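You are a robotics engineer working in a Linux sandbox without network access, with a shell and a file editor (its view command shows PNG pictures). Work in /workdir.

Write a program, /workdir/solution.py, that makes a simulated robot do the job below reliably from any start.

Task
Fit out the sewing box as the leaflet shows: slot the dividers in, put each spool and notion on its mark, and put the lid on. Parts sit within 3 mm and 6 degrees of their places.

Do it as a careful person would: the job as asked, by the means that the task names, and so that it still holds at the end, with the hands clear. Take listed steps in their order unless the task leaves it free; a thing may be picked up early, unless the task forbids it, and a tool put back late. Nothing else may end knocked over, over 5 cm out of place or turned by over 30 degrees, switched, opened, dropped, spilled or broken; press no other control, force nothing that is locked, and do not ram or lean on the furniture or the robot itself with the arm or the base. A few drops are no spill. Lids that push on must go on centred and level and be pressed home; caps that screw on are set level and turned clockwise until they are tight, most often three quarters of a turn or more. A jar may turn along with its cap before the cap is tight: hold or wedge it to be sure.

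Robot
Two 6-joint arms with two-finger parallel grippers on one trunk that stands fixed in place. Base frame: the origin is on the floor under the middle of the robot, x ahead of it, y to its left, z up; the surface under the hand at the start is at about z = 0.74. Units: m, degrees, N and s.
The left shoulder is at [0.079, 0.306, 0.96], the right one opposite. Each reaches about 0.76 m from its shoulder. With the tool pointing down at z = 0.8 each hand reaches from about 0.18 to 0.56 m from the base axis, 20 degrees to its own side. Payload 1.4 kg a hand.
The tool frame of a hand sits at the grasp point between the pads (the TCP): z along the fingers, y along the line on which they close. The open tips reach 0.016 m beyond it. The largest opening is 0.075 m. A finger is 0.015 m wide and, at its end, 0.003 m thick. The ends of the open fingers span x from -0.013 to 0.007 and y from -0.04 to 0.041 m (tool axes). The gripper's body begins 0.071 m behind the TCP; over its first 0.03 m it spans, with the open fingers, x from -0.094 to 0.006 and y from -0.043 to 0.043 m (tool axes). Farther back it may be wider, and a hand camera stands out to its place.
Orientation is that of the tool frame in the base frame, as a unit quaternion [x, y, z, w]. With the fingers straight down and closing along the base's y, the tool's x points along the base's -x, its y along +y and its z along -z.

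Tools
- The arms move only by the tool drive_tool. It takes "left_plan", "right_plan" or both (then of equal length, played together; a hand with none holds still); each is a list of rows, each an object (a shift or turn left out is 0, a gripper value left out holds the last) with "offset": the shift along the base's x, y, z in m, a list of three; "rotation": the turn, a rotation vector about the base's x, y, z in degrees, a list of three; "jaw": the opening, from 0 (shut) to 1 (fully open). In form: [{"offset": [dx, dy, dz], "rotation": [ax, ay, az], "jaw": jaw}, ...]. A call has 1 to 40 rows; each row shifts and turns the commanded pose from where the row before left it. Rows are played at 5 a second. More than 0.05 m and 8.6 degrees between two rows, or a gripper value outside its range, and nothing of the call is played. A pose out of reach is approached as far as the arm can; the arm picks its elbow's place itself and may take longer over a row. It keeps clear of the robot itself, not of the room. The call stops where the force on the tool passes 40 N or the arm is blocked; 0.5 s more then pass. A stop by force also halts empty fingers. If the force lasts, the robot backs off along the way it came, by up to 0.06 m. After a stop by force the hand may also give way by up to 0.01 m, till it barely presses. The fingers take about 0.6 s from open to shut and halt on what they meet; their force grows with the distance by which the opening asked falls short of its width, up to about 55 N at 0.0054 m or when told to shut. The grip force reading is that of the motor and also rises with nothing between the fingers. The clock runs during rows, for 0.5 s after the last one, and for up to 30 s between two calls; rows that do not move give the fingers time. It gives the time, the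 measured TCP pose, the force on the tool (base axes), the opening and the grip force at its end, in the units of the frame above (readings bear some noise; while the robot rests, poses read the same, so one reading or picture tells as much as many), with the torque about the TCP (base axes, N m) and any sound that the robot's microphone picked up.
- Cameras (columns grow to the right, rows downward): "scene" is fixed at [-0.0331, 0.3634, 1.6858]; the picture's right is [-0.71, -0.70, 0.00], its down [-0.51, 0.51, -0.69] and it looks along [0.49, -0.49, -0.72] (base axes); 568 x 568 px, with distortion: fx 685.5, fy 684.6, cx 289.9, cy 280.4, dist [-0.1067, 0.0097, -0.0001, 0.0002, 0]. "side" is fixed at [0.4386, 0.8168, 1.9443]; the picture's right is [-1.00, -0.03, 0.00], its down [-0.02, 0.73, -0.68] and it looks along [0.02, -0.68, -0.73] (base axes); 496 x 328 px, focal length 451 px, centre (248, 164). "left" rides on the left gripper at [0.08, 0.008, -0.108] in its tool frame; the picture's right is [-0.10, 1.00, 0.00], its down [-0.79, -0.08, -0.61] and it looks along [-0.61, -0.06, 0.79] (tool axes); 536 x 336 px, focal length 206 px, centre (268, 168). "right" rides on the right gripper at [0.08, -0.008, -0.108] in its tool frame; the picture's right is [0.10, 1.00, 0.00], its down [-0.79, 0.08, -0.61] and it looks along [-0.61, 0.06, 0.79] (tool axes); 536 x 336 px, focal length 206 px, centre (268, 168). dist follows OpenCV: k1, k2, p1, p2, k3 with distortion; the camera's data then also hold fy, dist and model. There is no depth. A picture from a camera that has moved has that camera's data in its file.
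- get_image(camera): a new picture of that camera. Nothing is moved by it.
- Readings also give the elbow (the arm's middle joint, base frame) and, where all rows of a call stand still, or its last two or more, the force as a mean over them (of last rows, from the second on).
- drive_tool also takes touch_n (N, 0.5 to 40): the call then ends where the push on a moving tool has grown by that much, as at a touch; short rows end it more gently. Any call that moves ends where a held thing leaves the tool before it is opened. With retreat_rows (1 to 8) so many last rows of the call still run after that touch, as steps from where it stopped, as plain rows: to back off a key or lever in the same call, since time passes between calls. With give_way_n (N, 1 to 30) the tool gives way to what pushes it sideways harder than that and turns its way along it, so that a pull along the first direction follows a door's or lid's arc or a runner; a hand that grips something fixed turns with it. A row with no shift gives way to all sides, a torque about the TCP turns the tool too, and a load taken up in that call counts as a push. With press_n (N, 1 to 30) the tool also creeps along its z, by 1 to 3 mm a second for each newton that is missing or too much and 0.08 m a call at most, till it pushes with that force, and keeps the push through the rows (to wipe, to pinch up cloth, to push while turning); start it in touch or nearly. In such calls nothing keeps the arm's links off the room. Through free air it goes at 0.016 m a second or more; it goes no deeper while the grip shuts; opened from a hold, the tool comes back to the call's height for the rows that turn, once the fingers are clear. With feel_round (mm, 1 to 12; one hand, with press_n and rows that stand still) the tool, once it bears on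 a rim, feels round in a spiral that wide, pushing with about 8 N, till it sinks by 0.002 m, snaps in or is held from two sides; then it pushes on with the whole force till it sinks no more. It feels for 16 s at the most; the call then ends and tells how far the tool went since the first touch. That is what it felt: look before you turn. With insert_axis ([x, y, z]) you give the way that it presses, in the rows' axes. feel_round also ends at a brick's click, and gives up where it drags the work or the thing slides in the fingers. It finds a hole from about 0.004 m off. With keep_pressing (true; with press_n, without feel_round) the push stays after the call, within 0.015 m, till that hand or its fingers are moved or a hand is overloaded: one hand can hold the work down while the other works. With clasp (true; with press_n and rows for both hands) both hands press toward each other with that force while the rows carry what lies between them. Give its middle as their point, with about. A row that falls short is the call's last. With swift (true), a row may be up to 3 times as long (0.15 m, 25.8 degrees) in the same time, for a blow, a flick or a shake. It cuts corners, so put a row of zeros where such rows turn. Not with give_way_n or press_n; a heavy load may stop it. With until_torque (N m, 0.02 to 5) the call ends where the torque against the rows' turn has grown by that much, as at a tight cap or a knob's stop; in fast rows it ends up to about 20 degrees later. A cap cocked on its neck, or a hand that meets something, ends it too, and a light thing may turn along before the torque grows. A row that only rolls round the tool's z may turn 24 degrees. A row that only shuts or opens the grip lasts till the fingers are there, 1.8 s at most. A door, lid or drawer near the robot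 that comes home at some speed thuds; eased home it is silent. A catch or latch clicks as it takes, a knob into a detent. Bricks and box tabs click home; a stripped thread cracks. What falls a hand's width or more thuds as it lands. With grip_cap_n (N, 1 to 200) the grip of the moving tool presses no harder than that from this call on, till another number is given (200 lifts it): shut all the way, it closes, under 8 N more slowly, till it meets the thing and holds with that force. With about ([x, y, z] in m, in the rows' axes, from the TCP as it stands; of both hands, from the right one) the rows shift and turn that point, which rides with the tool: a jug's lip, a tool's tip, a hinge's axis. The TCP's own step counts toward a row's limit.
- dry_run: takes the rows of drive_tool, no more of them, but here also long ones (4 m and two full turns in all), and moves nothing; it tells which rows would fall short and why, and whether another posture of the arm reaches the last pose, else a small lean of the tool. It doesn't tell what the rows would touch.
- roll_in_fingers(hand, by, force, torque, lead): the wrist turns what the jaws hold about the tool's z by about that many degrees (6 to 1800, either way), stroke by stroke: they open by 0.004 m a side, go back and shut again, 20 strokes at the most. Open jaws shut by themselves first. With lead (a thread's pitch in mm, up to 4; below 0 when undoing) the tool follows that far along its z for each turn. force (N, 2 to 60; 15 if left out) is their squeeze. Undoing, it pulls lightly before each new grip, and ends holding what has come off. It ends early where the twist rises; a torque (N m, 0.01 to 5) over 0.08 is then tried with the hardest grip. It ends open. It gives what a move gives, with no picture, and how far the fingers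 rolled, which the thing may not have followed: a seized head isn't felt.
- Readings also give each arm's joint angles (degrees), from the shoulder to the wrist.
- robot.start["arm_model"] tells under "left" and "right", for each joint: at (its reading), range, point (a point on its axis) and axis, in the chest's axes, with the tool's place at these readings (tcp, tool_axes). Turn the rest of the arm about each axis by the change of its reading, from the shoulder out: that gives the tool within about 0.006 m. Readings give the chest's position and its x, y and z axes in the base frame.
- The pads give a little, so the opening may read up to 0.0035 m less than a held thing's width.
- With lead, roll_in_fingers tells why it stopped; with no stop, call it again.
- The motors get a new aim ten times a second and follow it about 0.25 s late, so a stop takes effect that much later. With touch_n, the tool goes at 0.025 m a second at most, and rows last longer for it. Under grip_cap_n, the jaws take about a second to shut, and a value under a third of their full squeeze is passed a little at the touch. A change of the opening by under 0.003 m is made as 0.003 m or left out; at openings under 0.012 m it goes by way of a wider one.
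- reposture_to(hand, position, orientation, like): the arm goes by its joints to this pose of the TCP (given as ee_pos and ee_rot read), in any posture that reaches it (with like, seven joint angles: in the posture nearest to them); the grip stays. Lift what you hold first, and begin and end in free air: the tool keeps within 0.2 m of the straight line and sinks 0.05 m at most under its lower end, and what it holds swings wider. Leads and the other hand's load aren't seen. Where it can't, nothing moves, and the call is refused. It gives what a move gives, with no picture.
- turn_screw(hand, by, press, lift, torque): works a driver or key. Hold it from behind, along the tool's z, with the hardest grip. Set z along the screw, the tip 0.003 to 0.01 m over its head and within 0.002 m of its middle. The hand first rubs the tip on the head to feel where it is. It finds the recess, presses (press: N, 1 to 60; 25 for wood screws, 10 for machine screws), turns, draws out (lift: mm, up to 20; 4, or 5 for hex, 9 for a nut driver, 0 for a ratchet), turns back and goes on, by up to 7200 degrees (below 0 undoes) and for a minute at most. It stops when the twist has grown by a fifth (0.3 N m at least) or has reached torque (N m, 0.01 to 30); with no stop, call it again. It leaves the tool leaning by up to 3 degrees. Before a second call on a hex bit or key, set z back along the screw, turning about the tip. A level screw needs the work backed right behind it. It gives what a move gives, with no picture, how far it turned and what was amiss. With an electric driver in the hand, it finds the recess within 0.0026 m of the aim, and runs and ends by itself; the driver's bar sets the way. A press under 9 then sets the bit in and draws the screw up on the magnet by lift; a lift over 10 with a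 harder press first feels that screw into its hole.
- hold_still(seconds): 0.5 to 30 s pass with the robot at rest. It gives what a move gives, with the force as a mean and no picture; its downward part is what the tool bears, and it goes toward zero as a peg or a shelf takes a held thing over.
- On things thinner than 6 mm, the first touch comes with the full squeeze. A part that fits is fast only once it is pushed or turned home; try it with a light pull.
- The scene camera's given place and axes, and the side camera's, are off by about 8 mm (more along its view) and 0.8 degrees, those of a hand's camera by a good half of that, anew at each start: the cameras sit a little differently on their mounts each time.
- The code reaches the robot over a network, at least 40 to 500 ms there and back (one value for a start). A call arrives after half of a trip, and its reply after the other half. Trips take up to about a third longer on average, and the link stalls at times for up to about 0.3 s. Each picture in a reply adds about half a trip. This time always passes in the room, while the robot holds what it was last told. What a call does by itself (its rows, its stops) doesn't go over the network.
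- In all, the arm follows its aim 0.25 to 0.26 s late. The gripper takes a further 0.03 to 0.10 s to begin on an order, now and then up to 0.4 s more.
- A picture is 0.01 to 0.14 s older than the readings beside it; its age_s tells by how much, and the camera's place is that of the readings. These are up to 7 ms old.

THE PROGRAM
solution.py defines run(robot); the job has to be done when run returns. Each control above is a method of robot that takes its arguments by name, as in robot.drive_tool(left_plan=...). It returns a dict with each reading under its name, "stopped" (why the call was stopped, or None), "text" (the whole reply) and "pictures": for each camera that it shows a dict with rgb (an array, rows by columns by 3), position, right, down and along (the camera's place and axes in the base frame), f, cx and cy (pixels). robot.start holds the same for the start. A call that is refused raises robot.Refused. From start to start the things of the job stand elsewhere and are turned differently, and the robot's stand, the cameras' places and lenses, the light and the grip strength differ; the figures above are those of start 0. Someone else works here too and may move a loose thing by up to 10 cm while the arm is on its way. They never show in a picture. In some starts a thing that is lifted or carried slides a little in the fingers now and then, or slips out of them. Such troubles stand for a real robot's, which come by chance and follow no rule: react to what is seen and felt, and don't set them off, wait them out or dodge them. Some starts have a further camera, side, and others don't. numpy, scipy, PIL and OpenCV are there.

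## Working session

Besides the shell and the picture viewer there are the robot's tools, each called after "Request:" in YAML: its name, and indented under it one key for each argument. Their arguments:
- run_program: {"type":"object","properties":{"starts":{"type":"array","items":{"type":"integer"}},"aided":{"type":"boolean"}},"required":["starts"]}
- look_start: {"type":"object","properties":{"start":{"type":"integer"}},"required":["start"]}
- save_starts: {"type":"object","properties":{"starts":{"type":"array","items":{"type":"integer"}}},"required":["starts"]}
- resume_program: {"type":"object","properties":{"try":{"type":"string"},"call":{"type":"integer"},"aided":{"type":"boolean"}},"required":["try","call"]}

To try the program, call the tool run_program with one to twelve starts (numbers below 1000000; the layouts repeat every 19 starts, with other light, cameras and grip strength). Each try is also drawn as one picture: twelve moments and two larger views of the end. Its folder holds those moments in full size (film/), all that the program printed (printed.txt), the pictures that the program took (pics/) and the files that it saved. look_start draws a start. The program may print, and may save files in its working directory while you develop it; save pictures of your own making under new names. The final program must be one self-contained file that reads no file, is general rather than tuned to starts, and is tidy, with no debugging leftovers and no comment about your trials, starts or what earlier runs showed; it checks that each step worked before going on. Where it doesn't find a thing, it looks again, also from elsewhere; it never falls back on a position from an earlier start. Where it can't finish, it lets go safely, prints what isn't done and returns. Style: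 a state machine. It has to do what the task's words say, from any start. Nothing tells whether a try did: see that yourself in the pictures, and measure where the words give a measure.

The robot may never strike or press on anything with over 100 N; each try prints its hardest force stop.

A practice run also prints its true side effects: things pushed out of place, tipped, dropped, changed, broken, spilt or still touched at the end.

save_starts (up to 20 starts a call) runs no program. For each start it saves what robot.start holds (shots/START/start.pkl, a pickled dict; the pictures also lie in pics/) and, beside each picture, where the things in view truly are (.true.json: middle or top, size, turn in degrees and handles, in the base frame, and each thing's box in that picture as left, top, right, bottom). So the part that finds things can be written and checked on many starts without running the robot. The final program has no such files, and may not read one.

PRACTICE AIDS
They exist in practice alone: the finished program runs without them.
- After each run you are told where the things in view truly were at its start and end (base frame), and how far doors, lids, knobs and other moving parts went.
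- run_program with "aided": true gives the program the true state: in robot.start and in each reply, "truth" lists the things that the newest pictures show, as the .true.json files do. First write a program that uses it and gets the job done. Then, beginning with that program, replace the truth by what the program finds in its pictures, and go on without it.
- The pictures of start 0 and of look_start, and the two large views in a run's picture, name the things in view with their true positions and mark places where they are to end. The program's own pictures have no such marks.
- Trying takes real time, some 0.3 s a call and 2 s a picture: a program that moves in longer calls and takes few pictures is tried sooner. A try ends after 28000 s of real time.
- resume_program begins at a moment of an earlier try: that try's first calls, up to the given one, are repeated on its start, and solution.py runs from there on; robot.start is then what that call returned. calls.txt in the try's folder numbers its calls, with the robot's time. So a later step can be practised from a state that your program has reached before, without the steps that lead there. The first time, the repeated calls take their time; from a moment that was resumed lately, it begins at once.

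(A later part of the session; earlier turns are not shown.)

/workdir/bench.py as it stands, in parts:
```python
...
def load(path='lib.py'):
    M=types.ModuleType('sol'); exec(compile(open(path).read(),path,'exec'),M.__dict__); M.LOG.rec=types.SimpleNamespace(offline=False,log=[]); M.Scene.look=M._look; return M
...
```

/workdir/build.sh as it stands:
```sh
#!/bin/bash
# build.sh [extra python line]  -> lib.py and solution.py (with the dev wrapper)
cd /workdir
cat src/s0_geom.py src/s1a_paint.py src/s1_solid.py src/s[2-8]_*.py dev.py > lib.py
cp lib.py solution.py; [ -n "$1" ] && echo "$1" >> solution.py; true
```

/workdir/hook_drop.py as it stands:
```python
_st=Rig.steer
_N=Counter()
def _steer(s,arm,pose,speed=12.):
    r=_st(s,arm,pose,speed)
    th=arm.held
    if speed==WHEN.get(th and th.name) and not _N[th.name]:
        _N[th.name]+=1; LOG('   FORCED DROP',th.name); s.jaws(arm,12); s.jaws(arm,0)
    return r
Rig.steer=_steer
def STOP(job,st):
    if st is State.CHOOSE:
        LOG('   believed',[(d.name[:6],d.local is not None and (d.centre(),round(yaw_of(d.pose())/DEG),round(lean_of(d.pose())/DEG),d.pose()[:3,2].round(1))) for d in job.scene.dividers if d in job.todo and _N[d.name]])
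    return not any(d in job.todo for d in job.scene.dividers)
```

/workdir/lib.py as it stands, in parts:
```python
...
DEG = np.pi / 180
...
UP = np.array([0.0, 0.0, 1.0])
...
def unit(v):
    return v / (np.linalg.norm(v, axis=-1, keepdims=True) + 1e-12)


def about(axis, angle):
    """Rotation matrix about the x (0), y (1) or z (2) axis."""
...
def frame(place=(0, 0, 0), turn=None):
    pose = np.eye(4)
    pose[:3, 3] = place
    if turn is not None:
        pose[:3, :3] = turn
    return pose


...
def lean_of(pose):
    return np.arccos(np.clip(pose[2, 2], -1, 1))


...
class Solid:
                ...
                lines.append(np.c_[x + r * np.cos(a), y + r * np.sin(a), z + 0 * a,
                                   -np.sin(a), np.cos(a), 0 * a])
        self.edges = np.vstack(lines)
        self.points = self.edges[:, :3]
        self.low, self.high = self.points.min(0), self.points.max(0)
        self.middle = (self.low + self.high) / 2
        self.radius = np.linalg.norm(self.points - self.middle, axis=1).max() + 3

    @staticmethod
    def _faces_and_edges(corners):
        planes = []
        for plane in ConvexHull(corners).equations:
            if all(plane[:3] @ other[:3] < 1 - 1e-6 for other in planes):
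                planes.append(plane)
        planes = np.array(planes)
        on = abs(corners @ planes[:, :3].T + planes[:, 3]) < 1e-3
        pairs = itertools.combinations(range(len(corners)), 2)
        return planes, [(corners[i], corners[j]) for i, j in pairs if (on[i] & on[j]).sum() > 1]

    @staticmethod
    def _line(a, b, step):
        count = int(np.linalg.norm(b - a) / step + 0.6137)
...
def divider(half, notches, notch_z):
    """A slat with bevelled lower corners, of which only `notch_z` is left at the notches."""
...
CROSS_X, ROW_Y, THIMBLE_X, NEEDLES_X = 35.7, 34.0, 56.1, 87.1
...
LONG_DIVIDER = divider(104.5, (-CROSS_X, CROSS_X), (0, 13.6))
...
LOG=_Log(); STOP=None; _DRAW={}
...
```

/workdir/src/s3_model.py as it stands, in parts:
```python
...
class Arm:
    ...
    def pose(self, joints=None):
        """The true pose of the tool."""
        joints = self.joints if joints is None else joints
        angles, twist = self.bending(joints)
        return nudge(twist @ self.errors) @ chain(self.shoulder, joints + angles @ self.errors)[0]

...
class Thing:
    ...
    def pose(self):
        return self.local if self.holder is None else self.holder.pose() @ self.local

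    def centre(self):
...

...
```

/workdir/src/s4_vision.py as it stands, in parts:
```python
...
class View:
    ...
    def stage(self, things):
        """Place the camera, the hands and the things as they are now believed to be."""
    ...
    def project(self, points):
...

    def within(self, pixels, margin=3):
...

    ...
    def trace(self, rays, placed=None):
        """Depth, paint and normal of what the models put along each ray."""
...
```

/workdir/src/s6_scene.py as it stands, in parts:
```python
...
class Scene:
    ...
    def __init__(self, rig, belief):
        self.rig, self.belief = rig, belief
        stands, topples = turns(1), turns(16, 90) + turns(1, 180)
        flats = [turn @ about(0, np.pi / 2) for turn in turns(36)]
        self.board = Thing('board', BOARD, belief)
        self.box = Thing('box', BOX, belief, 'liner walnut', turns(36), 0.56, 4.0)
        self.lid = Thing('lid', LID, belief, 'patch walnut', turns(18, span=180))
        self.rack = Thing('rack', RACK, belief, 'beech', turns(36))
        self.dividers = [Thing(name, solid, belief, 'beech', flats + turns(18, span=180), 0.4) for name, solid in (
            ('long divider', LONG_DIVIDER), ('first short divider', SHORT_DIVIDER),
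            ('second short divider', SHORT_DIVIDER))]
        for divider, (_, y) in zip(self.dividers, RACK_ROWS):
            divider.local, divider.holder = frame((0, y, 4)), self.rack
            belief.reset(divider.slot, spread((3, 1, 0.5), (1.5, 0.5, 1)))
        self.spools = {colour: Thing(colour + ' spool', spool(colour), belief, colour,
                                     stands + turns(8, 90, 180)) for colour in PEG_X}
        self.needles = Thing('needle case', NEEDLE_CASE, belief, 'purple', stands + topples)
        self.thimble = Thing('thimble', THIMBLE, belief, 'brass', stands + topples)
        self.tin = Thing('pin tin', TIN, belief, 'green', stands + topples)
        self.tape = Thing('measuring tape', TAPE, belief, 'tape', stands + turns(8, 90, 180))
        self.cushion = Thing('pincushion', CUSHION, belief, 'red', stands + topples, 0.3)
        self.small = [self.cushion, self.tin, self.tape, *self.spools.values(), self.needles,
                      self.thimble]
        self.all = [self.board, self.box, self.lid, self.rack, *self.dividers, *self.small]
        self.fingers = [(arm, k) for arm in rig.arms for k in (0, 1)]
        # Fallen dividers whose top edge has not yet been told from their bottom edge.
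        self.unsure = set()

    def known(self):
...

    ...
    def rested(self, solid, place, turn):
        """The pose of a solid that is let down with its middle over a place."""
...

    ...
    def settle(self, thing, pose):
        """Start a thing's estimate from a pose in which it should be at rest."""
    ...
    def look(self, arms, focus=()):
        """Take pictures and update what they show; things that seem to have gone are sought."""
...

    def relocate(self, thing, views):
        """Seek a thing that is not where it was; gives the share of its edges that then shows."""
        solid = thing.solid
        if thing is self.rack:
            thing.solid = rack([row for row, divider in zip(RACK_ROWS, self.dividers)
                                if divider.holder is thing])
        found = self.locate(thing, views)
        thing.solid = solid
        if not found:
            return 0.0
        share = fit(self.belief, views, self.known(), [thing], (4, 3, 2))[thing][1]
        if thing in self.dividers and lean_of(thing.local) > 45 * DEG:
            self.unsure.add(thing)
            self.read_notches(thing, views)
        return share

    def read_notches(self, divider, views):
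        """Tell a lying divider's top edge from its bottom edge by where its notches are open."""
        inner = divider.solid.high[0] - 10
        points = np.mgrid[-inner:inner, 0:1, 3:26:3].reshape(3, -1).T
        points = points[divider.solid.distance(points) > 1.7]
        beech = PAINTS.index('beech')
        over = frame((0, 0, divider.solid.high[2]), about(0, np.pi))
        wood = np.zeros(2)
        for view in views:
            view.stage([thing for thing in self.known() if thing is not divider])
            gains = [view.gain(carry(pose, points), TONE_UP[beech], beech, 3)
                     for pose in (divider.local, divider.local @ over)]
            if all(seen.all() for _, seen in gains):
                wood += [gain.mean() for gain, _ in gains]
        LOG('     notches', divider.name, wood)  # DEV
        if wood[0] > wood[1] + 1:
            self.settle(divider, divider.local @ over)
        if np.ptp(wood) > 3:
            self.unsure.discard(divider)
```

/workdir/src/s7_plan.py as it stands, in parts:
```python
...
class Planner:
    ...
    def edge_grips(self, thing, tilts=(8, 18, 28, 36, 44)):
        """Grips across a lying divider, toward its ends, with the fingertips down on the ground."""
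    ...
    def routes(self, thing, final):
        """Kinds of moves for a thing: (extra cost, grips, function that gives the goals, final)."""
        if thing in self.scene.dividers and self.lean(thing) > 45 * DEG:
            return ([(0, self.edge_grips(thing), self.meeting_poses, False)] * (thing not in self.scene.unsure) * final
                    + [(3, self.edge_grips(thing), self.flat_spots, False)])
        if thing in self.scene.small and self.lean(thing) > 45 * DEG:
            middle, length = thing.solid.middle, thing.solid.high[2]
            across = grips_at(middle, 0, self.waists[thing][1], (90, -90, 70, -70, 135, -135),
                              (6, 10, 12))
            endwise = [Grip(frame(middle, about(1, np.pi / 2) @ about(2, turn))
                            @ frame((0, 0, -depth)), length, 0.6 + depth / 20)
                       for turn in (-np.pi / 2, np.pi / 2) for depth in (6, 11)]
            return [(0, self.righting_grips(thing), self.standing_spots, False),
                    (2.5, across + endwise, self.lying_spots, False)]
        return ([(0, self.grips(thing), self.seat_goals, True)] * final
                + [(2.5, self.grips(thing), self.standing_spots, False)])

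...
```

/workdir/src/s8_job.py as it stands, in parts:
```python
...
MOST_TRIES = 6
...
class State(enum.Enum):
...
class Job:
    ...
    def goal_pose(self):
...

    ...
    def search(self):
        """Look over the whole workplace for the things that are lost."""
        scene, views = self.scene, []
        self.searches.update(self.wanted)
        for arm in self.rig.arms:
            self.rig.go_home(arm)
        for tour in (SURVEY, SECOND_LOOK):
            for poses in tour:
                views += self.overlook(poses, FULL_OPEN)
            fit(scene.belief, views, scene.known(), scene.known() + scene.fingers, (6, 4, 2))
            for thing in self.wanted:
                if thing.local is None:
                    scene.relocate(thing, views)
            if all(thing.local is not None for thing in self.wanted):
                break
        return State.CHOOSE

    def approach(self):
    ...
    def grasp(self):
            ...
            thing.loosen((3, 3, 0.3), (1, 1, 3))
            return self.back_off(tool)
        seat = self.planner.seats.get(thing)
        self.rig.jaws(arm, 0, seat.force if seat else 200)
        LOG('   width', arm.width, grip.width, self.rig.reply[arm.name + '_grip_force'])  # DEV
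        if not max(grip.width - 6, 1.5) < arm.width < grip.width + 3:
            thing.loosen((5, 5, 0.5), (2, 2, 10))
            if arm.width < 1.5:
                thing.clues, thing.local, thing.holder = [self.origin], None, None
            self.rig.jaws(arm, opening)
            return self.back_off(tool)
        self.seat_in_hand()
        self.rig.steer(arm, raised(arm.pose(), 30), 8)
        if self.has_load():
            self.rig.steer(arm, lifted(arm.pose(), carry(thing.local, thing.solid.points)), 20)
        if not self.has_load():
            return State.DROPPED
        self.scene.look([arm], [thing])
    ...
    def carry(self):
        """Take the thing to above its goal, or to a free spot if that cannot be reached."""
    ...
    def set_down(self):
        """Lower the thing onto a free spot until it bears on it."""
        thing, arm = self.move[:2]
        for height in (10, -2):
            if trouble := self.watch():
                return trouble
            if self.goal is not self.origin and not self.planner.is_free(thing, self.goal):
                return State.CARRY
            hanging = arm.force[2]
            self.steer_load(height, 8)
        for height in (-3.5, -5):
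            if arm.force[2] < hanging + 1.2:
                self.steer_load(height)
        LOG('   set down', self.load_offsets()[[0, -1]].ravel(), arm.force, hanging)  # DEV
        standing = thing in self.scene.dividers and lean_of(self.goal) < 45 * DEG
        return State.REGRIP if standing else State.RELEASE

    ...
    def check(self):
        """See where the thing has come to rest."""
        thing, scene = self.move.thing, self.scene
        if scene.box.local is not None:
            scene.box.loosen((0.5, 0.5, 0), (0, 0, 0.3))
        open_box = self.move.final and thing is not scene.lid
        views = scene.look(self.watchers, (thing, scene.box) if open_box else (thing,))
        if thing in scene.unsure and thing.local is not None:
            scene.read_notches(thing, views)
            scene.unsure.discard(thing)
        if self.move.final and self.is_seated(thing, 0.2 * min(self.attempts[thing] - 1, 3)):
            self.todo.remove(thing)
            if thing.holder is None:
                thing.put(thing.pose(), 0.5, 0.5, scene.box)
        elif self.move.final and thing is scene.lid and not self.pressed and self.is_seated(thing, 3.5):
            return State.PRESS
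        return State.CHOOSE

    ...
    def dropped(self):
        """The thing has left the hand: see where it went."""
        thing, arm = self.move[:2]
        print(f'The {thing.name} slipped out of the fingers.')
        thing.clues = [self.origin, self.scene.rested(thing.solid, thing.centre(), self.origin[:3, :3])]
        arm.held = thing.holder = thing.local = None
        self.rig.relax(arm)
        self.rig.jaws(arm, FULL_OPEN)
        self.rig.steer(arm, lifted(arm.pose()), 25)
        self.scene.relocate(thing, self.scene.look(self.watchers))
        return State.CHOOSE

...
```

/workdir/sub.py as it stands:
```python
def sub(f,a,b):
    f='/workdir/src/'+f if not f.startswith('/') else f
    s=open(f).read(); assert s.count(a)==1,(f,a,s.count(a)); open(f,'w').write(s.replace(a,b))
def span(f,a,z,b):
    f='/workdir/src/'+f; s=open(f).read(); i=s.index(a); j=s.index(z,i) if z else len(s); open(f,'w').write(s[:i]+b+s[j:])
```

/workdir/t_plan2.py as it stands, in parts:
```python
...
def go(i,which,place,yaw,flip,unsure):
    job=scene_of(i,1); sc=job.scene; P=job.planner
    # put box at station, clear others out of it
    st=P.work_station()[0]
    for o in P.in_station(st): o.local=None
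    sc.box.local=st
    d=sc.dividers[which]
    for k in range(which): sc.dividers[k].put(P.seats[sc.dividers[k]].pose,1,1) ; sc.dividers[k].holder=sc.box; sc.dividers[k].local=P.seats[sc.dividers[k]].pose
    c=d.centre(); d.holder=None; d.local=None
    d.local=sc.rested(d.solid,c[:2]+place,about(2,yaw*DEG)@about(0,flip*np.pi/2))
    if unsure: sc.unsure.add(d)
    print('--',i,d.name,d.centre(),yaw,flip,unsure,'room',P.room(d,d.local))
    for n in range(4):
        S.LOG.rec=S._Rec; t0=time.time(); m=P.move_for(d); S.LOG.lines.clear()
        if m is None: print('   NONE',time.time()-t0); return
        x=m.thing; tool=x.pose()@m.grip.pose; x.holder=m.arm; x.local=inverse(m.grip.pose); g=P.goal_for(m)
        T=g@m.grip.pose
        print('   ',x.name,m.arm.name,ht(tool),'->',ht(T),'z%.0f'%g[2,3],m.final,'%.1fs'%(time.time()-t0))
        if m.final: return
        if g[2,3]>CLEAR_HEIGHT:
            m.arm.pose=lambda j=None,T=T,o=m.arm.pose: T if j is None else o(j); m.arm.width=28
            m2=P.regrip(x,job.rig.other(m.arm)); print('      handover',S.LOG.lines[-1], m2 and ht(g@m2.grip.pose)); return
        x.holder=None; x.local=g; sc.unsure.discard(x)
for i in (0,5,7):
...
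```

View /workdir/v/a.png

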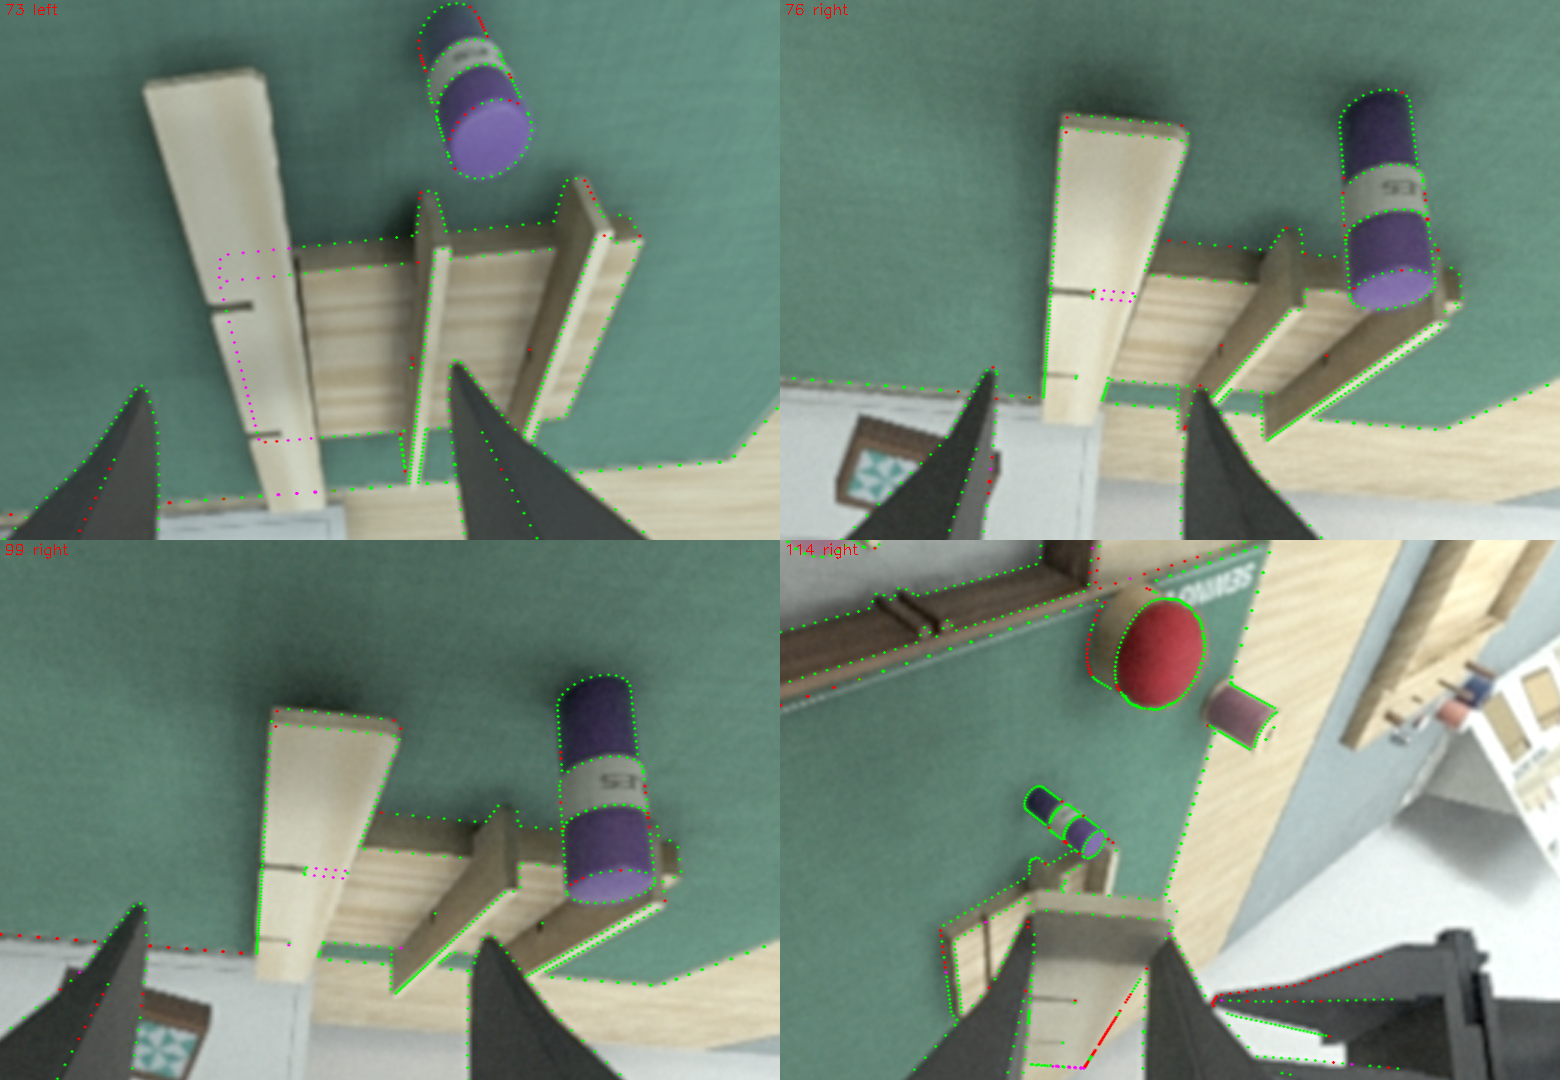

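View /workdir/v/b.png

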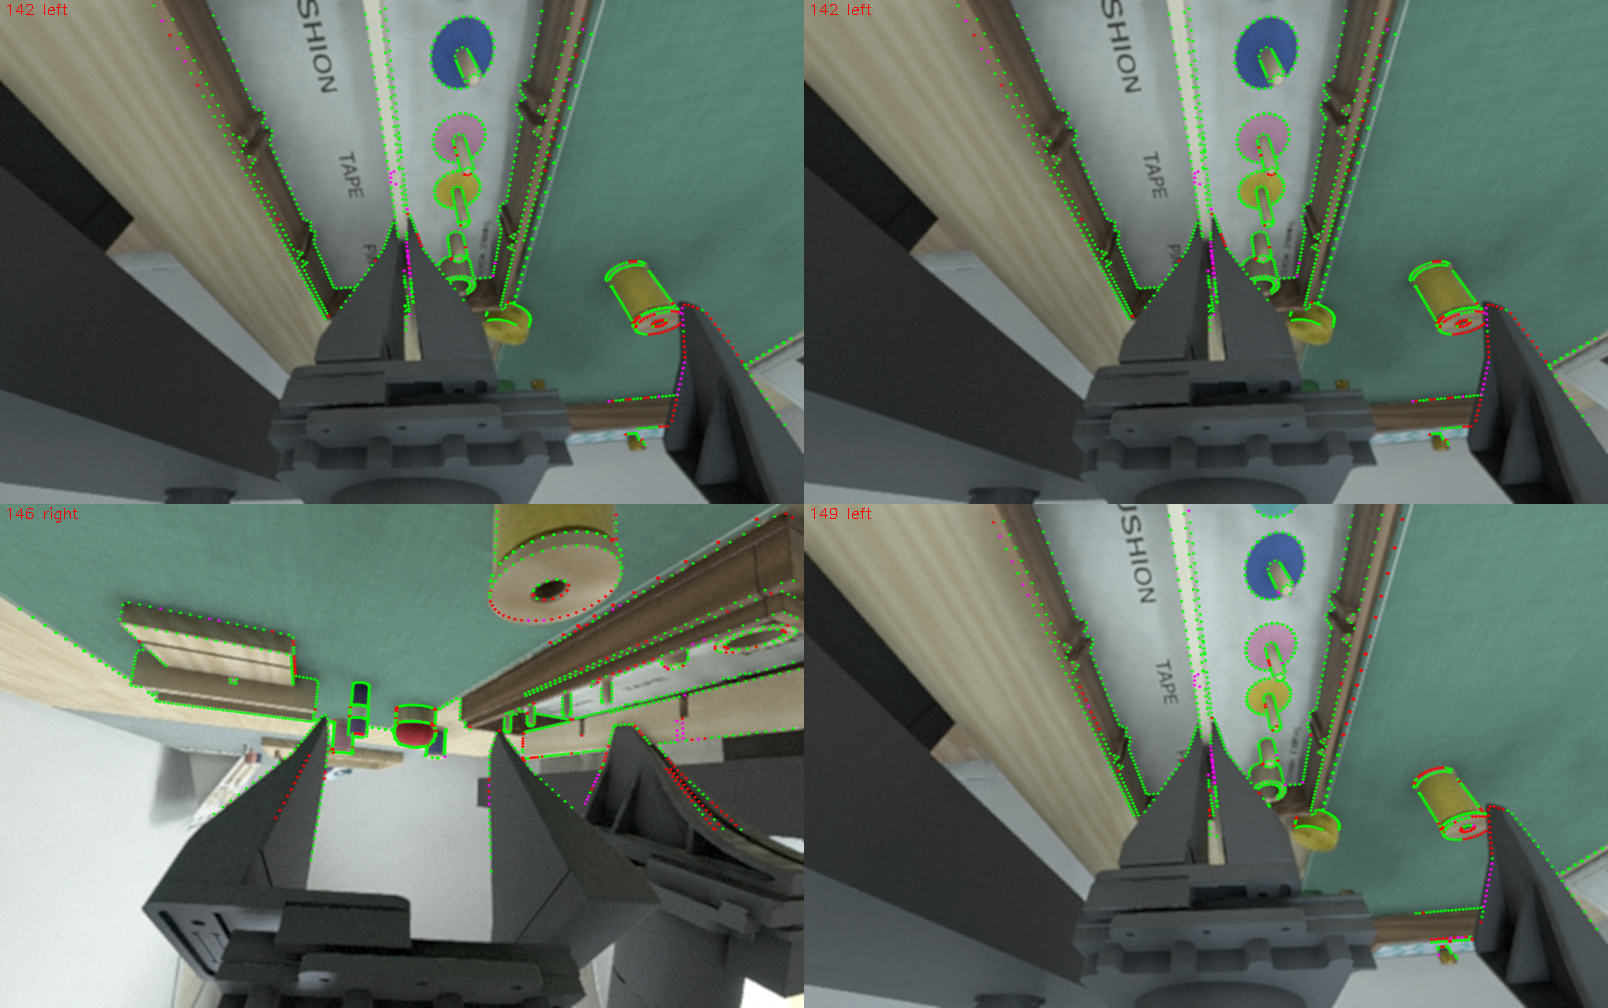

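```bash
cd /workdir && export OMP_NUM_THREADS=1 && cat rp.py | head -50; cat src/s4_vision.py; python - <<'EOF'
import pickle,numpy as np
for run,idx,nm in(('024_start2',(73,76,99,104,110,112,114,118,122,129,130,142),'long'),('024_start7',(167,169,177,179,195),'short')):
    L=pickle.load(open(f'runs/{run}/rec.pkl','rb'))
    for i in idx:
        print(i,L[i][0],[(np.round(np.array(t['centre'])*1000,1).tolist(),t['yaw'],t['tilt']) for t in L[i][2].get('truth') or [] if t['name'].startswith(nm)])
print(L[167][2]['truth'][0])
EOF
```

```text
import pickle,glob,cv2,numpy as np,json
np.set_printoptions(precision=2,suppress=True,linewidth=170)
def unpack(r):
    r=dict(r); r['pictures']={k:dict(p,rgb=cv2.imdecode(p['rgb'],1)) for k,p in r.get('pictures',{}).items()}; return r
def folder(run): return sorted(glob.glob(f'/workdir/runs/*{run}'))[-1]
class Done(BaseException): pass
class Replay:
    offline=True
    class Refused(Exception): pass
    def __init__(s,run):
        s.all=pickle.load(open(folder(run)+'/rec.pkl','rb')); s.start=unpack(s.all[0][2]); s.i=0
    @property
    def log(s): return s.all[:s.i+1]
    def __getattr__(s,n):
        def call(**k):
            s.i+=1
            if s.i>=len(s.all): raise Done('end')
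            if s.all[s.i][0]!=n or (n=='get_image' and k!=s.all[s.i][1]): raise Done(f'diverged at {s.i}')
            return unpack(s.all[s.i][2])
        return call
def start(i): return pickle.load(open(f'/workdir/shots/{i}/start.pkl','rb'))
# ------------------------------------------------------------------ seeing

# How much darker or lighter than expected one side of an edge may be, and the trust in that.
SHADOWS = {0: 1.0, -0.35: 0.8, 0.35: 0.8, -0.7: 0.6, 0.7: 0.6}


class View:
    """One picture from a hand camera, with the arms' readings beside it."""

    def __init__(self, picture, arm, arms):
        self.arm = arm
        self.postures = {a: (a.joints, a.width) for a in arms}
        self.rgb = picture['rgb'].astype(np.float32)
        self.linear = (self.rgb / 255) ** 2.2
        self.focal = picture['f']
        self.centre = np.array([picture['cx'], picture['cy']]) - 0.5
        self.size = np.array(self.rgb.shape[1::-1])
        self.wobble = np.zeros(6)
        self.cast = None
        self.stage([])

    def stage(self, things):
        """Place the camera, the hands and the things as they are now believed to be."""
        self.tools = {arm: arm.pose(joints) for arm, (joints, _) in self.postures.items()}
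        self.pose = self.tools[self.arm] @ self.arm.mount @ nudge(self.wobble)
        self.placed = {thing: (thing.solid, self.pose_of(thing)) for thing in things}
        self.backdrop = None
        for arm, (_, width) in self.postures.items():
            parts = arm.gripper(self.tools[arm], width)
            for k, part in enumerate(parts[:-1] if arm is self.arm else parts):
                self.placed[arm, k] = part

    def pose_of(self, thing):
        if thing is None or thing in self.tools:
            return self.tools.get(thing, np.eye(4))
        return self.pose_of(thing.holder) @ thing.local

    def project(self, points):
        local = carry(inverse(self.pose), points)
        return local[:, :2] / np.maximum(local[:, 2:], 1.0) * self.focal + self.centre

    def within(self, pixels, margin=3):
        return ((pixels > margin) & (pixels < self.size - 1 - margin)).all(1)

    def rays(self, pixels):
        return unit(np.c_[(pixels - self.centre) / self.focal, np.ones(len(pixels))]) \
            @ self.pose[:3, :3].T

    def on_level(self, pixels, height):
        rays, eye = self.rays(pixels), self.pose[:3, 3]
        return eye + rays * (height - eye[2]) / np.minimum(rays[:, 2:], -1e-3)

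    def trace(self, rays, placed=None):
        """Depth, paint and normal of what the models put along each ray."""
        eye = self.pose[:3, 3]
        depth = np.minimum((TABLE - eye[2]) / np.minimum(rays[:, 2], -1e-6), 3000.0)
        paint = np.zeros(len(rays), int)
        normal = np.tile(UP, (len(rays), 1))
        for solid, pose in self.placed.values() if placed is None else placed:
            middle = carry(pose, solid.middle) - eye
            k = np.flatnonzero(middle @ middle - np.maximum(rays @ middle, 0) ** 2
                               < solid.radius ** 2)
            if len(k):
                d, p, n = solid.cast(carry(inverse(pose), eye), rays[k] @ pose[:3, :3])
                nearer = d < depth[k]
                k = k[nearer]
                depth[k], paint[k], normal[k] = d[nearer], p[nearer], n[nearer] @ pose[:3, :3].T
        return depth, paint, normal

    def grid(self, step):
        return np.mgrid[step // 2:self.size[0]:step, step // 2:self.size[1]:step].reshape(2, -1).T

    def balance(self):
        """Estimate the picture's exposure and colour cast from the large surfaces."""
        pixels = self.grid(12)
        rays = self.rays(pixels)
        depth, paint, normal = self.trace(rays)
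        x, y, _ = (self.pose[:3, 3] + rays * depth[:, None]).T
        known = np.isin(paint, [PAINTS.index(p) for p in ('table', 'board', 'liner', 'patch')])
        known &= (normal[:, 2] > 0.9) & (x > 190) & (x < 700) & (y > -650) & (y < 380)
        casts = (tone(self.rgb[pixels[:, 1], pixels[:, 0]]) - TONE_UP[paint])[known]
        casts = casts[np.hypot(casts[:, 1], casts[:, 2]) < 0.35]
        self.cast = np.median(casts, 0) if len(casts) > 15 else np.zeros(3)

    def gain(self, points, expected, paint, margin):
        """How much better than the staged models surfaces at these points explain the picture.

        Gives the log likelihood ratios, and which points are in view and no
        more than `margin` behind what is staged.
        """
        if self.backdrop is None:
            pixels = self.grid(2)
            depth, behind, normal = self.trace(self.rays(pixels))
            tones = tone(cv2.blur(self.rgb, (3, 3))[pixels[:, 1], pixels[:, 0]]) - self.cast
            self.backdrop = depth, tones, likelihood(tones, shade(behind, normal), behind)
        depth, tones, known = self.backdrop
        pixels = self.project(points.reshape(-1, 3))
        seen = self.within(pixels, 0).reshape(points.shape[:-1])
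        index = np.where(seen, (((pixels / 2).astype(int)) @ (self.size[1] // 2, 1)).reshape(seen.shape), 0)
        seen &= np.linalg.norm(points - self.pose[:3, 3], axis=-1) < depth[index] + margin
        return seen * (likelihood(tones[index], expected, paint) - known[index]), seen

    def template(self, solid, pose, count):
        """Evenly spread points on what would show of a solid, with their tones and paints."""
        eye, middle = self.pose[:3, 3], carry(pose, solid.middle)
        plane = np.linalg.svd([middle - eye])[2][1:]
        grid = np.mgrid[-count:count + 1, -count:count + 1].reshape(2, -1).T
        rays = unit(middle - eye + grid @ plane * 1.1 * solid.radius / count)
        depth, paint, normal = solid.cast(carry(inverse(pose), eye), rays @ pose[:3, :3])
        k = np.isfinite(depth)
        return eye + rays[k] * depth[k, None], shade(paint[k], normal[k] @ pose[:3, :3].T), paint[k]

    def edges(self, key):
        """Those points on a placed solid's edges that should show as clean steps."""
        solid, pose = self.placed[key]
        eye = self.pose[:3, 3]
        local, along = solid.outline(carry(inverse(pose), eye))
        points = carry(pose, local)
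        pixels = self.project(points)
        k = np.flatnonzero(self.within(pixels) & ((points - eye) @ self.pose[:3, 2] > 15))
        far = np.linalg.norm(points[k] - eye, axis=1)
        k = k[self.trace((points[k] - eye) / far[:, None])[0] > far - 1.2]
        tangent = (self.project(points[k] + 0.1 * along[k] @ pose[:3, :3].T) - pixels[k]) * 10
        across = unit(tangent)[:, ::-1] * (-1, 1)
        beside = pixels[k] + np.array([-1.8, -0.3, 0.3, 1.8])[:, None, None] * across
        depth, paint, normal = self.trace(self.rays(beside.reshape(-1, 2)))
        tones = shade(paint, normal).reshape(4, -1, 3)
        logs = tones @ TONE_TO_LOG
        steps = np.linalg.norm(np.diff(logs, axis=0), axis=2)
        clean = (steps[1] > 0.18) & (np.maximum(steps[0], steps[2]) < 0.45 * steps[1])
        depth, paint = depth.reshape(4, -1)[1:3], paint.reshape(4, -1)[1:3]
        clean &= (paint[0] != paint[1]) | (normal.reshape(4, -1, 3)[1:3].prod(0).sum(1) < 0.6)
        own = depth < np.linalg.norm(points[k] - eye, axis=1) + 6
        own &= (paint != 0) | (paint[::-1] == 0)
        share = np.minimum(np.linalg.norm(tangent, axis=1) * solid.step / 4, 1)
        share *= np.where((paint[0] == paint[1]) & own.all(0), 0.4, 1)
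        found = dict(index=k, local=local[k], pixel=pixels[k], across=across, paint=paint.T,
                     tone=tones[1:3].transpose(1, 0, 2), own=own.T, contrast=logs[2] - logs[1],
                     share=share)
        return {name: value[clean] for name, value in found.items()}

    def match(self, edges, reach):
        """Search across each edge point; gives the offsets found and their weights."""
        pitch = max(0.5, reach / 12)
        half = int(round(max(1.0, reach / 5) / pitch))
        count = int(reach / pitch) + half + 1
        offsets = np.arange(-count, count + 1) * pitch
        across = edges['across']
        profile = 0
        for aside in np.array([-1, 0, 1]) * max(0.8, pitch):
            at = (edges['pixel'] + aside * across[:, ::-1] * (1, -1))[:, None] \
                + offsets[:, None] * across[:, None]
            profile = profile + cv2.remap(self.linear, at.astype(np.float32), None,
                                          cv2.INTER_CUBIC, borderMode=cv2.BORDER_REPLICATE) / 3
        total = np.cumsum(np.pad(np.maximum(profile, 1e-4), ((0, 0), (1, 0), (0, 0))), axis=1)
        means = (total[:, half:] - total[:, :-half]) / half
        before, after = means[:, :-half], means[:, half:]
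        offsets = (offsets[half - 1:-half] + offsets[half:len(offsets) - half + 1]) / 2
        wanted = np.linalg.norm(edges['contrast'], axis=1)[:, None]
        tones = [tone(255 * side ** (1 / 2.2)) for side in (before, after)]
        change = (tones[1] - tones[0]) @ TONE_TO_LOG
        contrast = np.max([trust * (change * unit(edges['contrast'] + shadow)[:, None]).sum(2)
                           for shadow, trust in SHADOWS.items()], 0)
        slope = np.linalg.norm((after - before) / (means.mean(1, keepdims=True) + 0.01), axis=2)
        odd = sum(edges['own'][:, s, None]
                  * oddness(tones[s] - self.cast, edges['tone'][:, s, None], edges['paint'][:, s, None])
                  for s in (0, 1)) / np.maximum(edges['own'].sum(1), 1)[:, None]
        likely = 1 / (1 + (odd / (20 if reach > 10 else 50)) ** 2)
        score = np.minimum(contrast, 0.4 * wanted) * likely * np.exp(-0.5 * (offsets / reach) ** 2)
        peak = (slope[:, 1:-1] >= slope[:, :-2]) & (slope[:, 1:-1] > slope[:, 2:])
        score = np.where(peak, score[:, 1:-1], 0)
        row, best = np.arange(len(score)), score.argmax(1)
        a, b, c = (slope[row, best + k] for k in range(3))
        offset = offsets[best + 1] + pitch / 2 * (a - c) / np.minimum(a - 2 * b + c, -1e-9)
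        weight = np.clip((contrast * likely)[row, best + 1] / 0.25, 0, 1) * (score[row, best] > 0.03)
        return np.where(weight > 0, offset, 0), weight


def fit(belief, views, things, keys, reaches, wobble=(0.4, 0.1)):
    """Adjust the belief until the edges of some models lie on those in the pictures.

    `keys` are things, or (arm, number) for fingers; the search across the
    edges narrows through `reaches` (pixels).  Gives per key how many edge
    points should be in view and which share of them is found in place.
    """
    size = len(belief.cov)
    prior = block_diag(np.linalg.inv(belief.cov), *[np.linalg.inv(spread(*wobble))] * len(views))
    total = np.r_[np.zeros(size), np.concatenate([view.wobble for view in views])]
    for reach in reaches:
        matches = []
        for view in views:
            view.stage(things)
            if view.cast is None or reach > 10:
                view.balance()
            matches.append({})
            for key in keys:
                edges = view.edges(key)
                if len(edges['index']):
                    offset, edges['weight'] = view.match(edges, reach)
                    edges['found'] = edges['pixel'] + offset[:, None] * edges['across']
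                    matches[-1][key] = edges
        for _ in range(3):
            info, pull = prior.copy(), prior @ total
            for number, (view, matched) in enumerate(zip(views, matches)):
                view.stage(things)
                moves = {arm: np.pad(arm.tool_twists(joints), ((0, 0), (0, 6 * len(views))))
                         for arm, (joints, _) in view.postures.items()}
                camera = moves[view.arm].copy()
                camera[:, view.arm.mount_slot] = twists(view.pose)
                camera[:, size + 6 * number:size + 6 * number + 6] = twists(view.pose)
                for key, edges in matched.items():
                    pose = view.placed[key][1]
                    move, link = -camera, key[0] if isinstance(key, tuple) else key
                    while isinstance(link, Thing):
                        move[:, link.slot] = twists(view.pose_of(link))
                        link = link.holder
                    move += moves.get(link, 0)
                    points = carry(pose, edges['local'])
                    seen, across = carry(inverse(view.pose), points), edges['across']
                    edges['miss'] = ((view.project(points) - edges['found']) * across).sum(1)
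                    slope = np.c_[across, -(across * seen[:, :2]).sum(1) / seen[:, 2]]
                    slope = (slope * view.focal / seen[:, 2:]) @ view.pose[:3, :3].T
                    slope = np.c_[slope, np.cross(points, slope)]
                    weight = edges['weight'] * edges['share'] / (0.3 + 0.25 * reach) ** 2 \
                        / (1 + (edges['miss'] / (0.3 + 0.3 * reach)) ** 2) ** 2
                    info += move.T @ (slope.T * weight @ slope) @ move
                    pull += move.T @ (slope.T @ (weight * edges['miss']))
            step = -np.linalg.solve(info, pull)
            total += step
            belief.correct(step)
            for view, shake in zip(views, total[size:].reshape(-1, 6)):
                view.wobble = shake.copy()
    cov = np.linalg.inv(info)[:size, :size]
    belief.cov = (cov + cov.T) / 2
    quality = {}
    for key in keys:
        sets = [matched[key] for matched in matches if key in matched]
        count = sum(edges['share'].sum() for edges in sets)
        good = sum(edges['share'] @ ((edges['weight'] > 0) & (abs(edges['miss']) < 0.8))
                   for edges in sets)
        quality[key] = (count, good / max(count, 1e-9))
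    for view, matched in zip(views, matches):
        view.stage(things)
        view.matched = matched
    return quality


73 get_image [([586.0, 48.0, 763.0], 1.0, 90)]
76 get_image [([586.0, 48.0, 763.0], 1.0, 90)]
99 get_image [([589.0, 49.0, 763.0], 1.0, 90)]
104 drive_tool [([589.0, 49.0, 763.0], 1.0, 90)]
110 get_image [([589.0, 49.0, 818.0], 1.0, 90)]
112 get_image [([456.0, 8.0, 876.0], 15.0, 134)]
114 get_image [([456.0, 8.0, 876.0], 15.0, 134)]
118 get_image [([456.0, 8.0, 876.0], 15.0, 134)]
122 drive_tool [([457.0, 8.0, 877.0], 15.0, 134)]
129 get_image [([309.0, -2.0, 815.0], -90.0, 180)]
130 get_image [([309.0, -2.0, 815.0], -90.0, 180)]
142 get_image [([311.0, -8.0, 786.0], -90.0, 179)]
167 get_image [([638.0, 102.0, 766.0], 0.0, 0), ([638.0, 144.0, 766.0], 0.0, 0)]
169 get_image [([638.0, 102.0, 766.0], 0.0, 0), ([638.0, 144.0, 766.0], 0.0, 0)]
177 get_image [([638.0, 103.0, 820.0], 0.0, 1), ([638.0, 145.0, 766.0], 2.0, 0)]
179 get_image [([428.0, 292.0, 793.0], 29.0, 1), ([638.0, 145.0, 766.0], 2.0, 0)]
195 get_image [([298.0, 39.0, 816.0], 0.0, 0), ([638.0, 145.0, 766.0], 2.0, 0)]
{'name': 'sewing box', 'centre': [0.309, 0.002, 0.758], 'size': [0.226, 0.146, 0.036], 'yaw': -90.0, 'tilt': 0, 'foot_top_z': [0.74, 0.776]}
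```

```bash
cd /workdir && export OMP_NUM_THREADS=1 OPENBLAS_NUM_THREADS=1 && python - <<'EOF'
from sub import *
span('s6_scene.py',"    def read_notches(self, divider, views):",None,'''    def read_notches(self, divider, views):
        """Turn the estimate of a lying divider over if its notches show along the other edge."""
        places, height = ((-CROSS_X, CROSS_X), 21) if divider.solid is LONG_DIVIDER else ((0,), 7)
        strip = np.mgrid[-9:9:0.5, 0:1, height - 4:height + 5:2].reshape(3, -1).T
        poses = divider.local, divider.local @ frame((0, 0, divider.solid.high[2]), about(0, np.pi))
        marks = np.zeros(2)
        for view, x in itertools.product(views, places):
            view.stage(self.known())
            colours = [view.colours(carry(pose, strip + (x, 0, 0)) + 2 * UP) for pose in poses]
            if all(colour is not None for colour in colours):
                profiles = np.log(np.reshape(colours, (2, -1, 5, 3)).mean(2) + 5)
                marks += abs(profiles - np.median(profiles, 1, keepdims=True)).max((1, 2))
        LOG('     notches', divider.name, 100 * marks)  # DEV
        if marks[1] > marks[0]:
            self.settle(divider, poses[1])


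''')
sub('s6_scene.py',"""            self.unsure.add(thing)
""","")
sub('s6_scene.py',"""        # Fallen dividers whose top edge has not yet been told from their bottom edge.
        self.unsure = set()
""","")
sub('s4_vision.py','''    def grid(self, step):''','''    def colours(self, points):
        """The picture's colours at points, or None unless all of them are in plain view."""
        pixels, sight = self.project(points), points - self.pose[:3, 3]
        if self.within(pixels).all() and (self.trace(unit(sight))[0] > np.linalg.norm(sight, axis=1) - 5).all():
            return cv2.remap(self.rgb, pixels[None].astype(np.float32), None, cv2.INTER_LINEAR)[0]
        return None

    def grid(self, step):''')
sub('s7_plan.py',"""            return ([(0, self.edge_grips(thing), self.meeting_poses, False)] * (thing not in self.scene.unsure) * final
""","""            return ([(0, self.edge_grips(thing), self.meeting_poses, False)] * final
""")
sub('s8_job.py',"""        views = scene.look(self.watchers, (thing, scene.box) if open_box else (thing,))
        if thing in scene.unsure and thing.local is not None:
            scene.read_notches(thing, views)
            scene.unsure.discard(thing)
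""","""        scene.look(self.watchers, (thing, scene.box) if open_box else (thing,))
        if thing in scene.dividers and self.tries >= MOST_TRIES:
            scene.lose(thing, [self.goal])
""")
sub('s8_job.py',"""        standing = thing in self.scene.dividers and lean_of(self.goal) < 45 * DEG
        return State.REGRIP if standing else State.RELEASE""","""        standing = thing in self.scene.dividers and lean_of(self.goal) < 45 * DEG
        return State.REGRIP if standing and self.tries < MOST_TRIES else State.RELEASE""")
sub('s8_job.py',"""                thing.clues, thing.local, thing.holder = [self.origin], None, None
""","""                self.scene.lose(thing, [self.origin])
""")
sub('s8_job.py',"""        thing.clues = [self.origin, self.scene.rested(thing.solid, thing.centre(), self.origin[:3, :3])]
        arm.held = thing.holder = thing.local = None
""","""        below = self.scene.rested(thing.solid, thing.centre(), self.origin[:3, :3])
        self.scene.lose(thing, [self.origin, below])
        arm.held = None
""")
sub('s8_job.py',"""        self.scene.relocate(thing, self.scene.look(self.watchers))
        return State.CHOOSE""","""        # A divider is seen end on from here, so it is left to a search from all sides.
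        if thing not in self.scene.dividers:
            self.scene.relocate(thing, self.scene.look(self.watchers))
        return State.CHOOSE""")
sub('s8_job.py',"""        self.searches.update(self.wanted)
""","")
sub('s8_job.py',"""            if all(thing.local is not None for thing in self.wanted):
                break
        return State.CHOOSE""","""            if all(thing.local is not None for thing in self.wanted):
                break
        self.searches.update(thing for thing in self.wanted if thing.local is None)
        return State.CHOOSE""")
sub('s6_scene.py','''    def relocate(self, thing, views):''','''    @staticmethod
    def lose(thing, clues):
        """Forget where a thing is, but for some poses near which it is worth seeking."""
        thing.clues, thing.local, thing.holder = clues, None, None

    def relocate(self, thing, views):''')
EOF
grep -n "unsure" src/*.py t_plan2.py; sed -i 's/    if unsure: sc.unsure.add(d)//; s/; sc.unsure.discard(x)//' t_plan2.py; cat src/s3_model.py | sed -n 157,196p
```

```text
t_plan2.py:3:def go(i,which,place,yaw,flip,unsure):
t_plan2.py:13:    if unsure: sc.unsure.add(d)
t_plan2.py:14:    print('--',i,d.name,d.centre(),yaw,flip,unsure,'room',P.room(d,d.local))
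t_plan2.py:25:        x.holder=None; x.local=g; sc.unsure.discard(x)
class Thing:
    """A rigid thing; its pose is in the base frame, or in that of what holds it.

    It is sought by its `paints` and near the poses `clues`, in the orientations
    `rests`, and is taken to be in place while at least the share `crisp` of its
    edges shows.  An arm that holds it has `heft` times its usual play.
    """

    def __init__(self, name, solid, belief, paints='', rests=(), crisp=0.48, heft=1.0):
        self.name, self.solid, self.belief = name, solid, belief
        self.paints, self.rests, self.crisp, self.heft = paints, rests, crisp, heft
        self.local = None
        self.holder = None
        self.clues = []
        self.slot = belief.enrol(self, spread(1, 1))

    def correct(self, step):
        if self.local is not None:
            self.local = self.local @ nudge(step)

    def pose(self):
        return self.local if self.holder is None else self.holder.pose() @ self.local

    def centre(self):
        return carry(self.pose(), self.solid.middle)

    def doubt(self, shift, turn):
        """A covariance from deviations along the axes of the base or of the holder."""
        axes = block_diag(self.local[:3, :3], self.local[:3, :3])
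        return axes.T @ spread(shift, turn) @ axes

    def put(self, pose, shift, turn, holder=None):
        self.holder = holder
        self.local = pose if holder is None else inverse(holder.pose()) @ pose
        self.belief.reset(self.slot, self.doubt(shift, turn))

    def loosen(self, shift, turn):
        self.belief.loosen(self.slot, self.doubt(shift, turn))
```

```bash
cd /workdir && python - <<'EOF'
from sub import *
sub('s8_job.py',"scene.lose(thing, [self.goal])","scene.lose(thing, [self.goal_pose()])")
sub('/workdir/hook_drop.py',"return not any(","return len(LOG.rec.log)>520 or not any(")
EOF
./build.sh "$(cat hook_drop.py)
WHEN={'long divider':8,'first short divider':8,'second short divider':20}"
```

```text
(no output)
```

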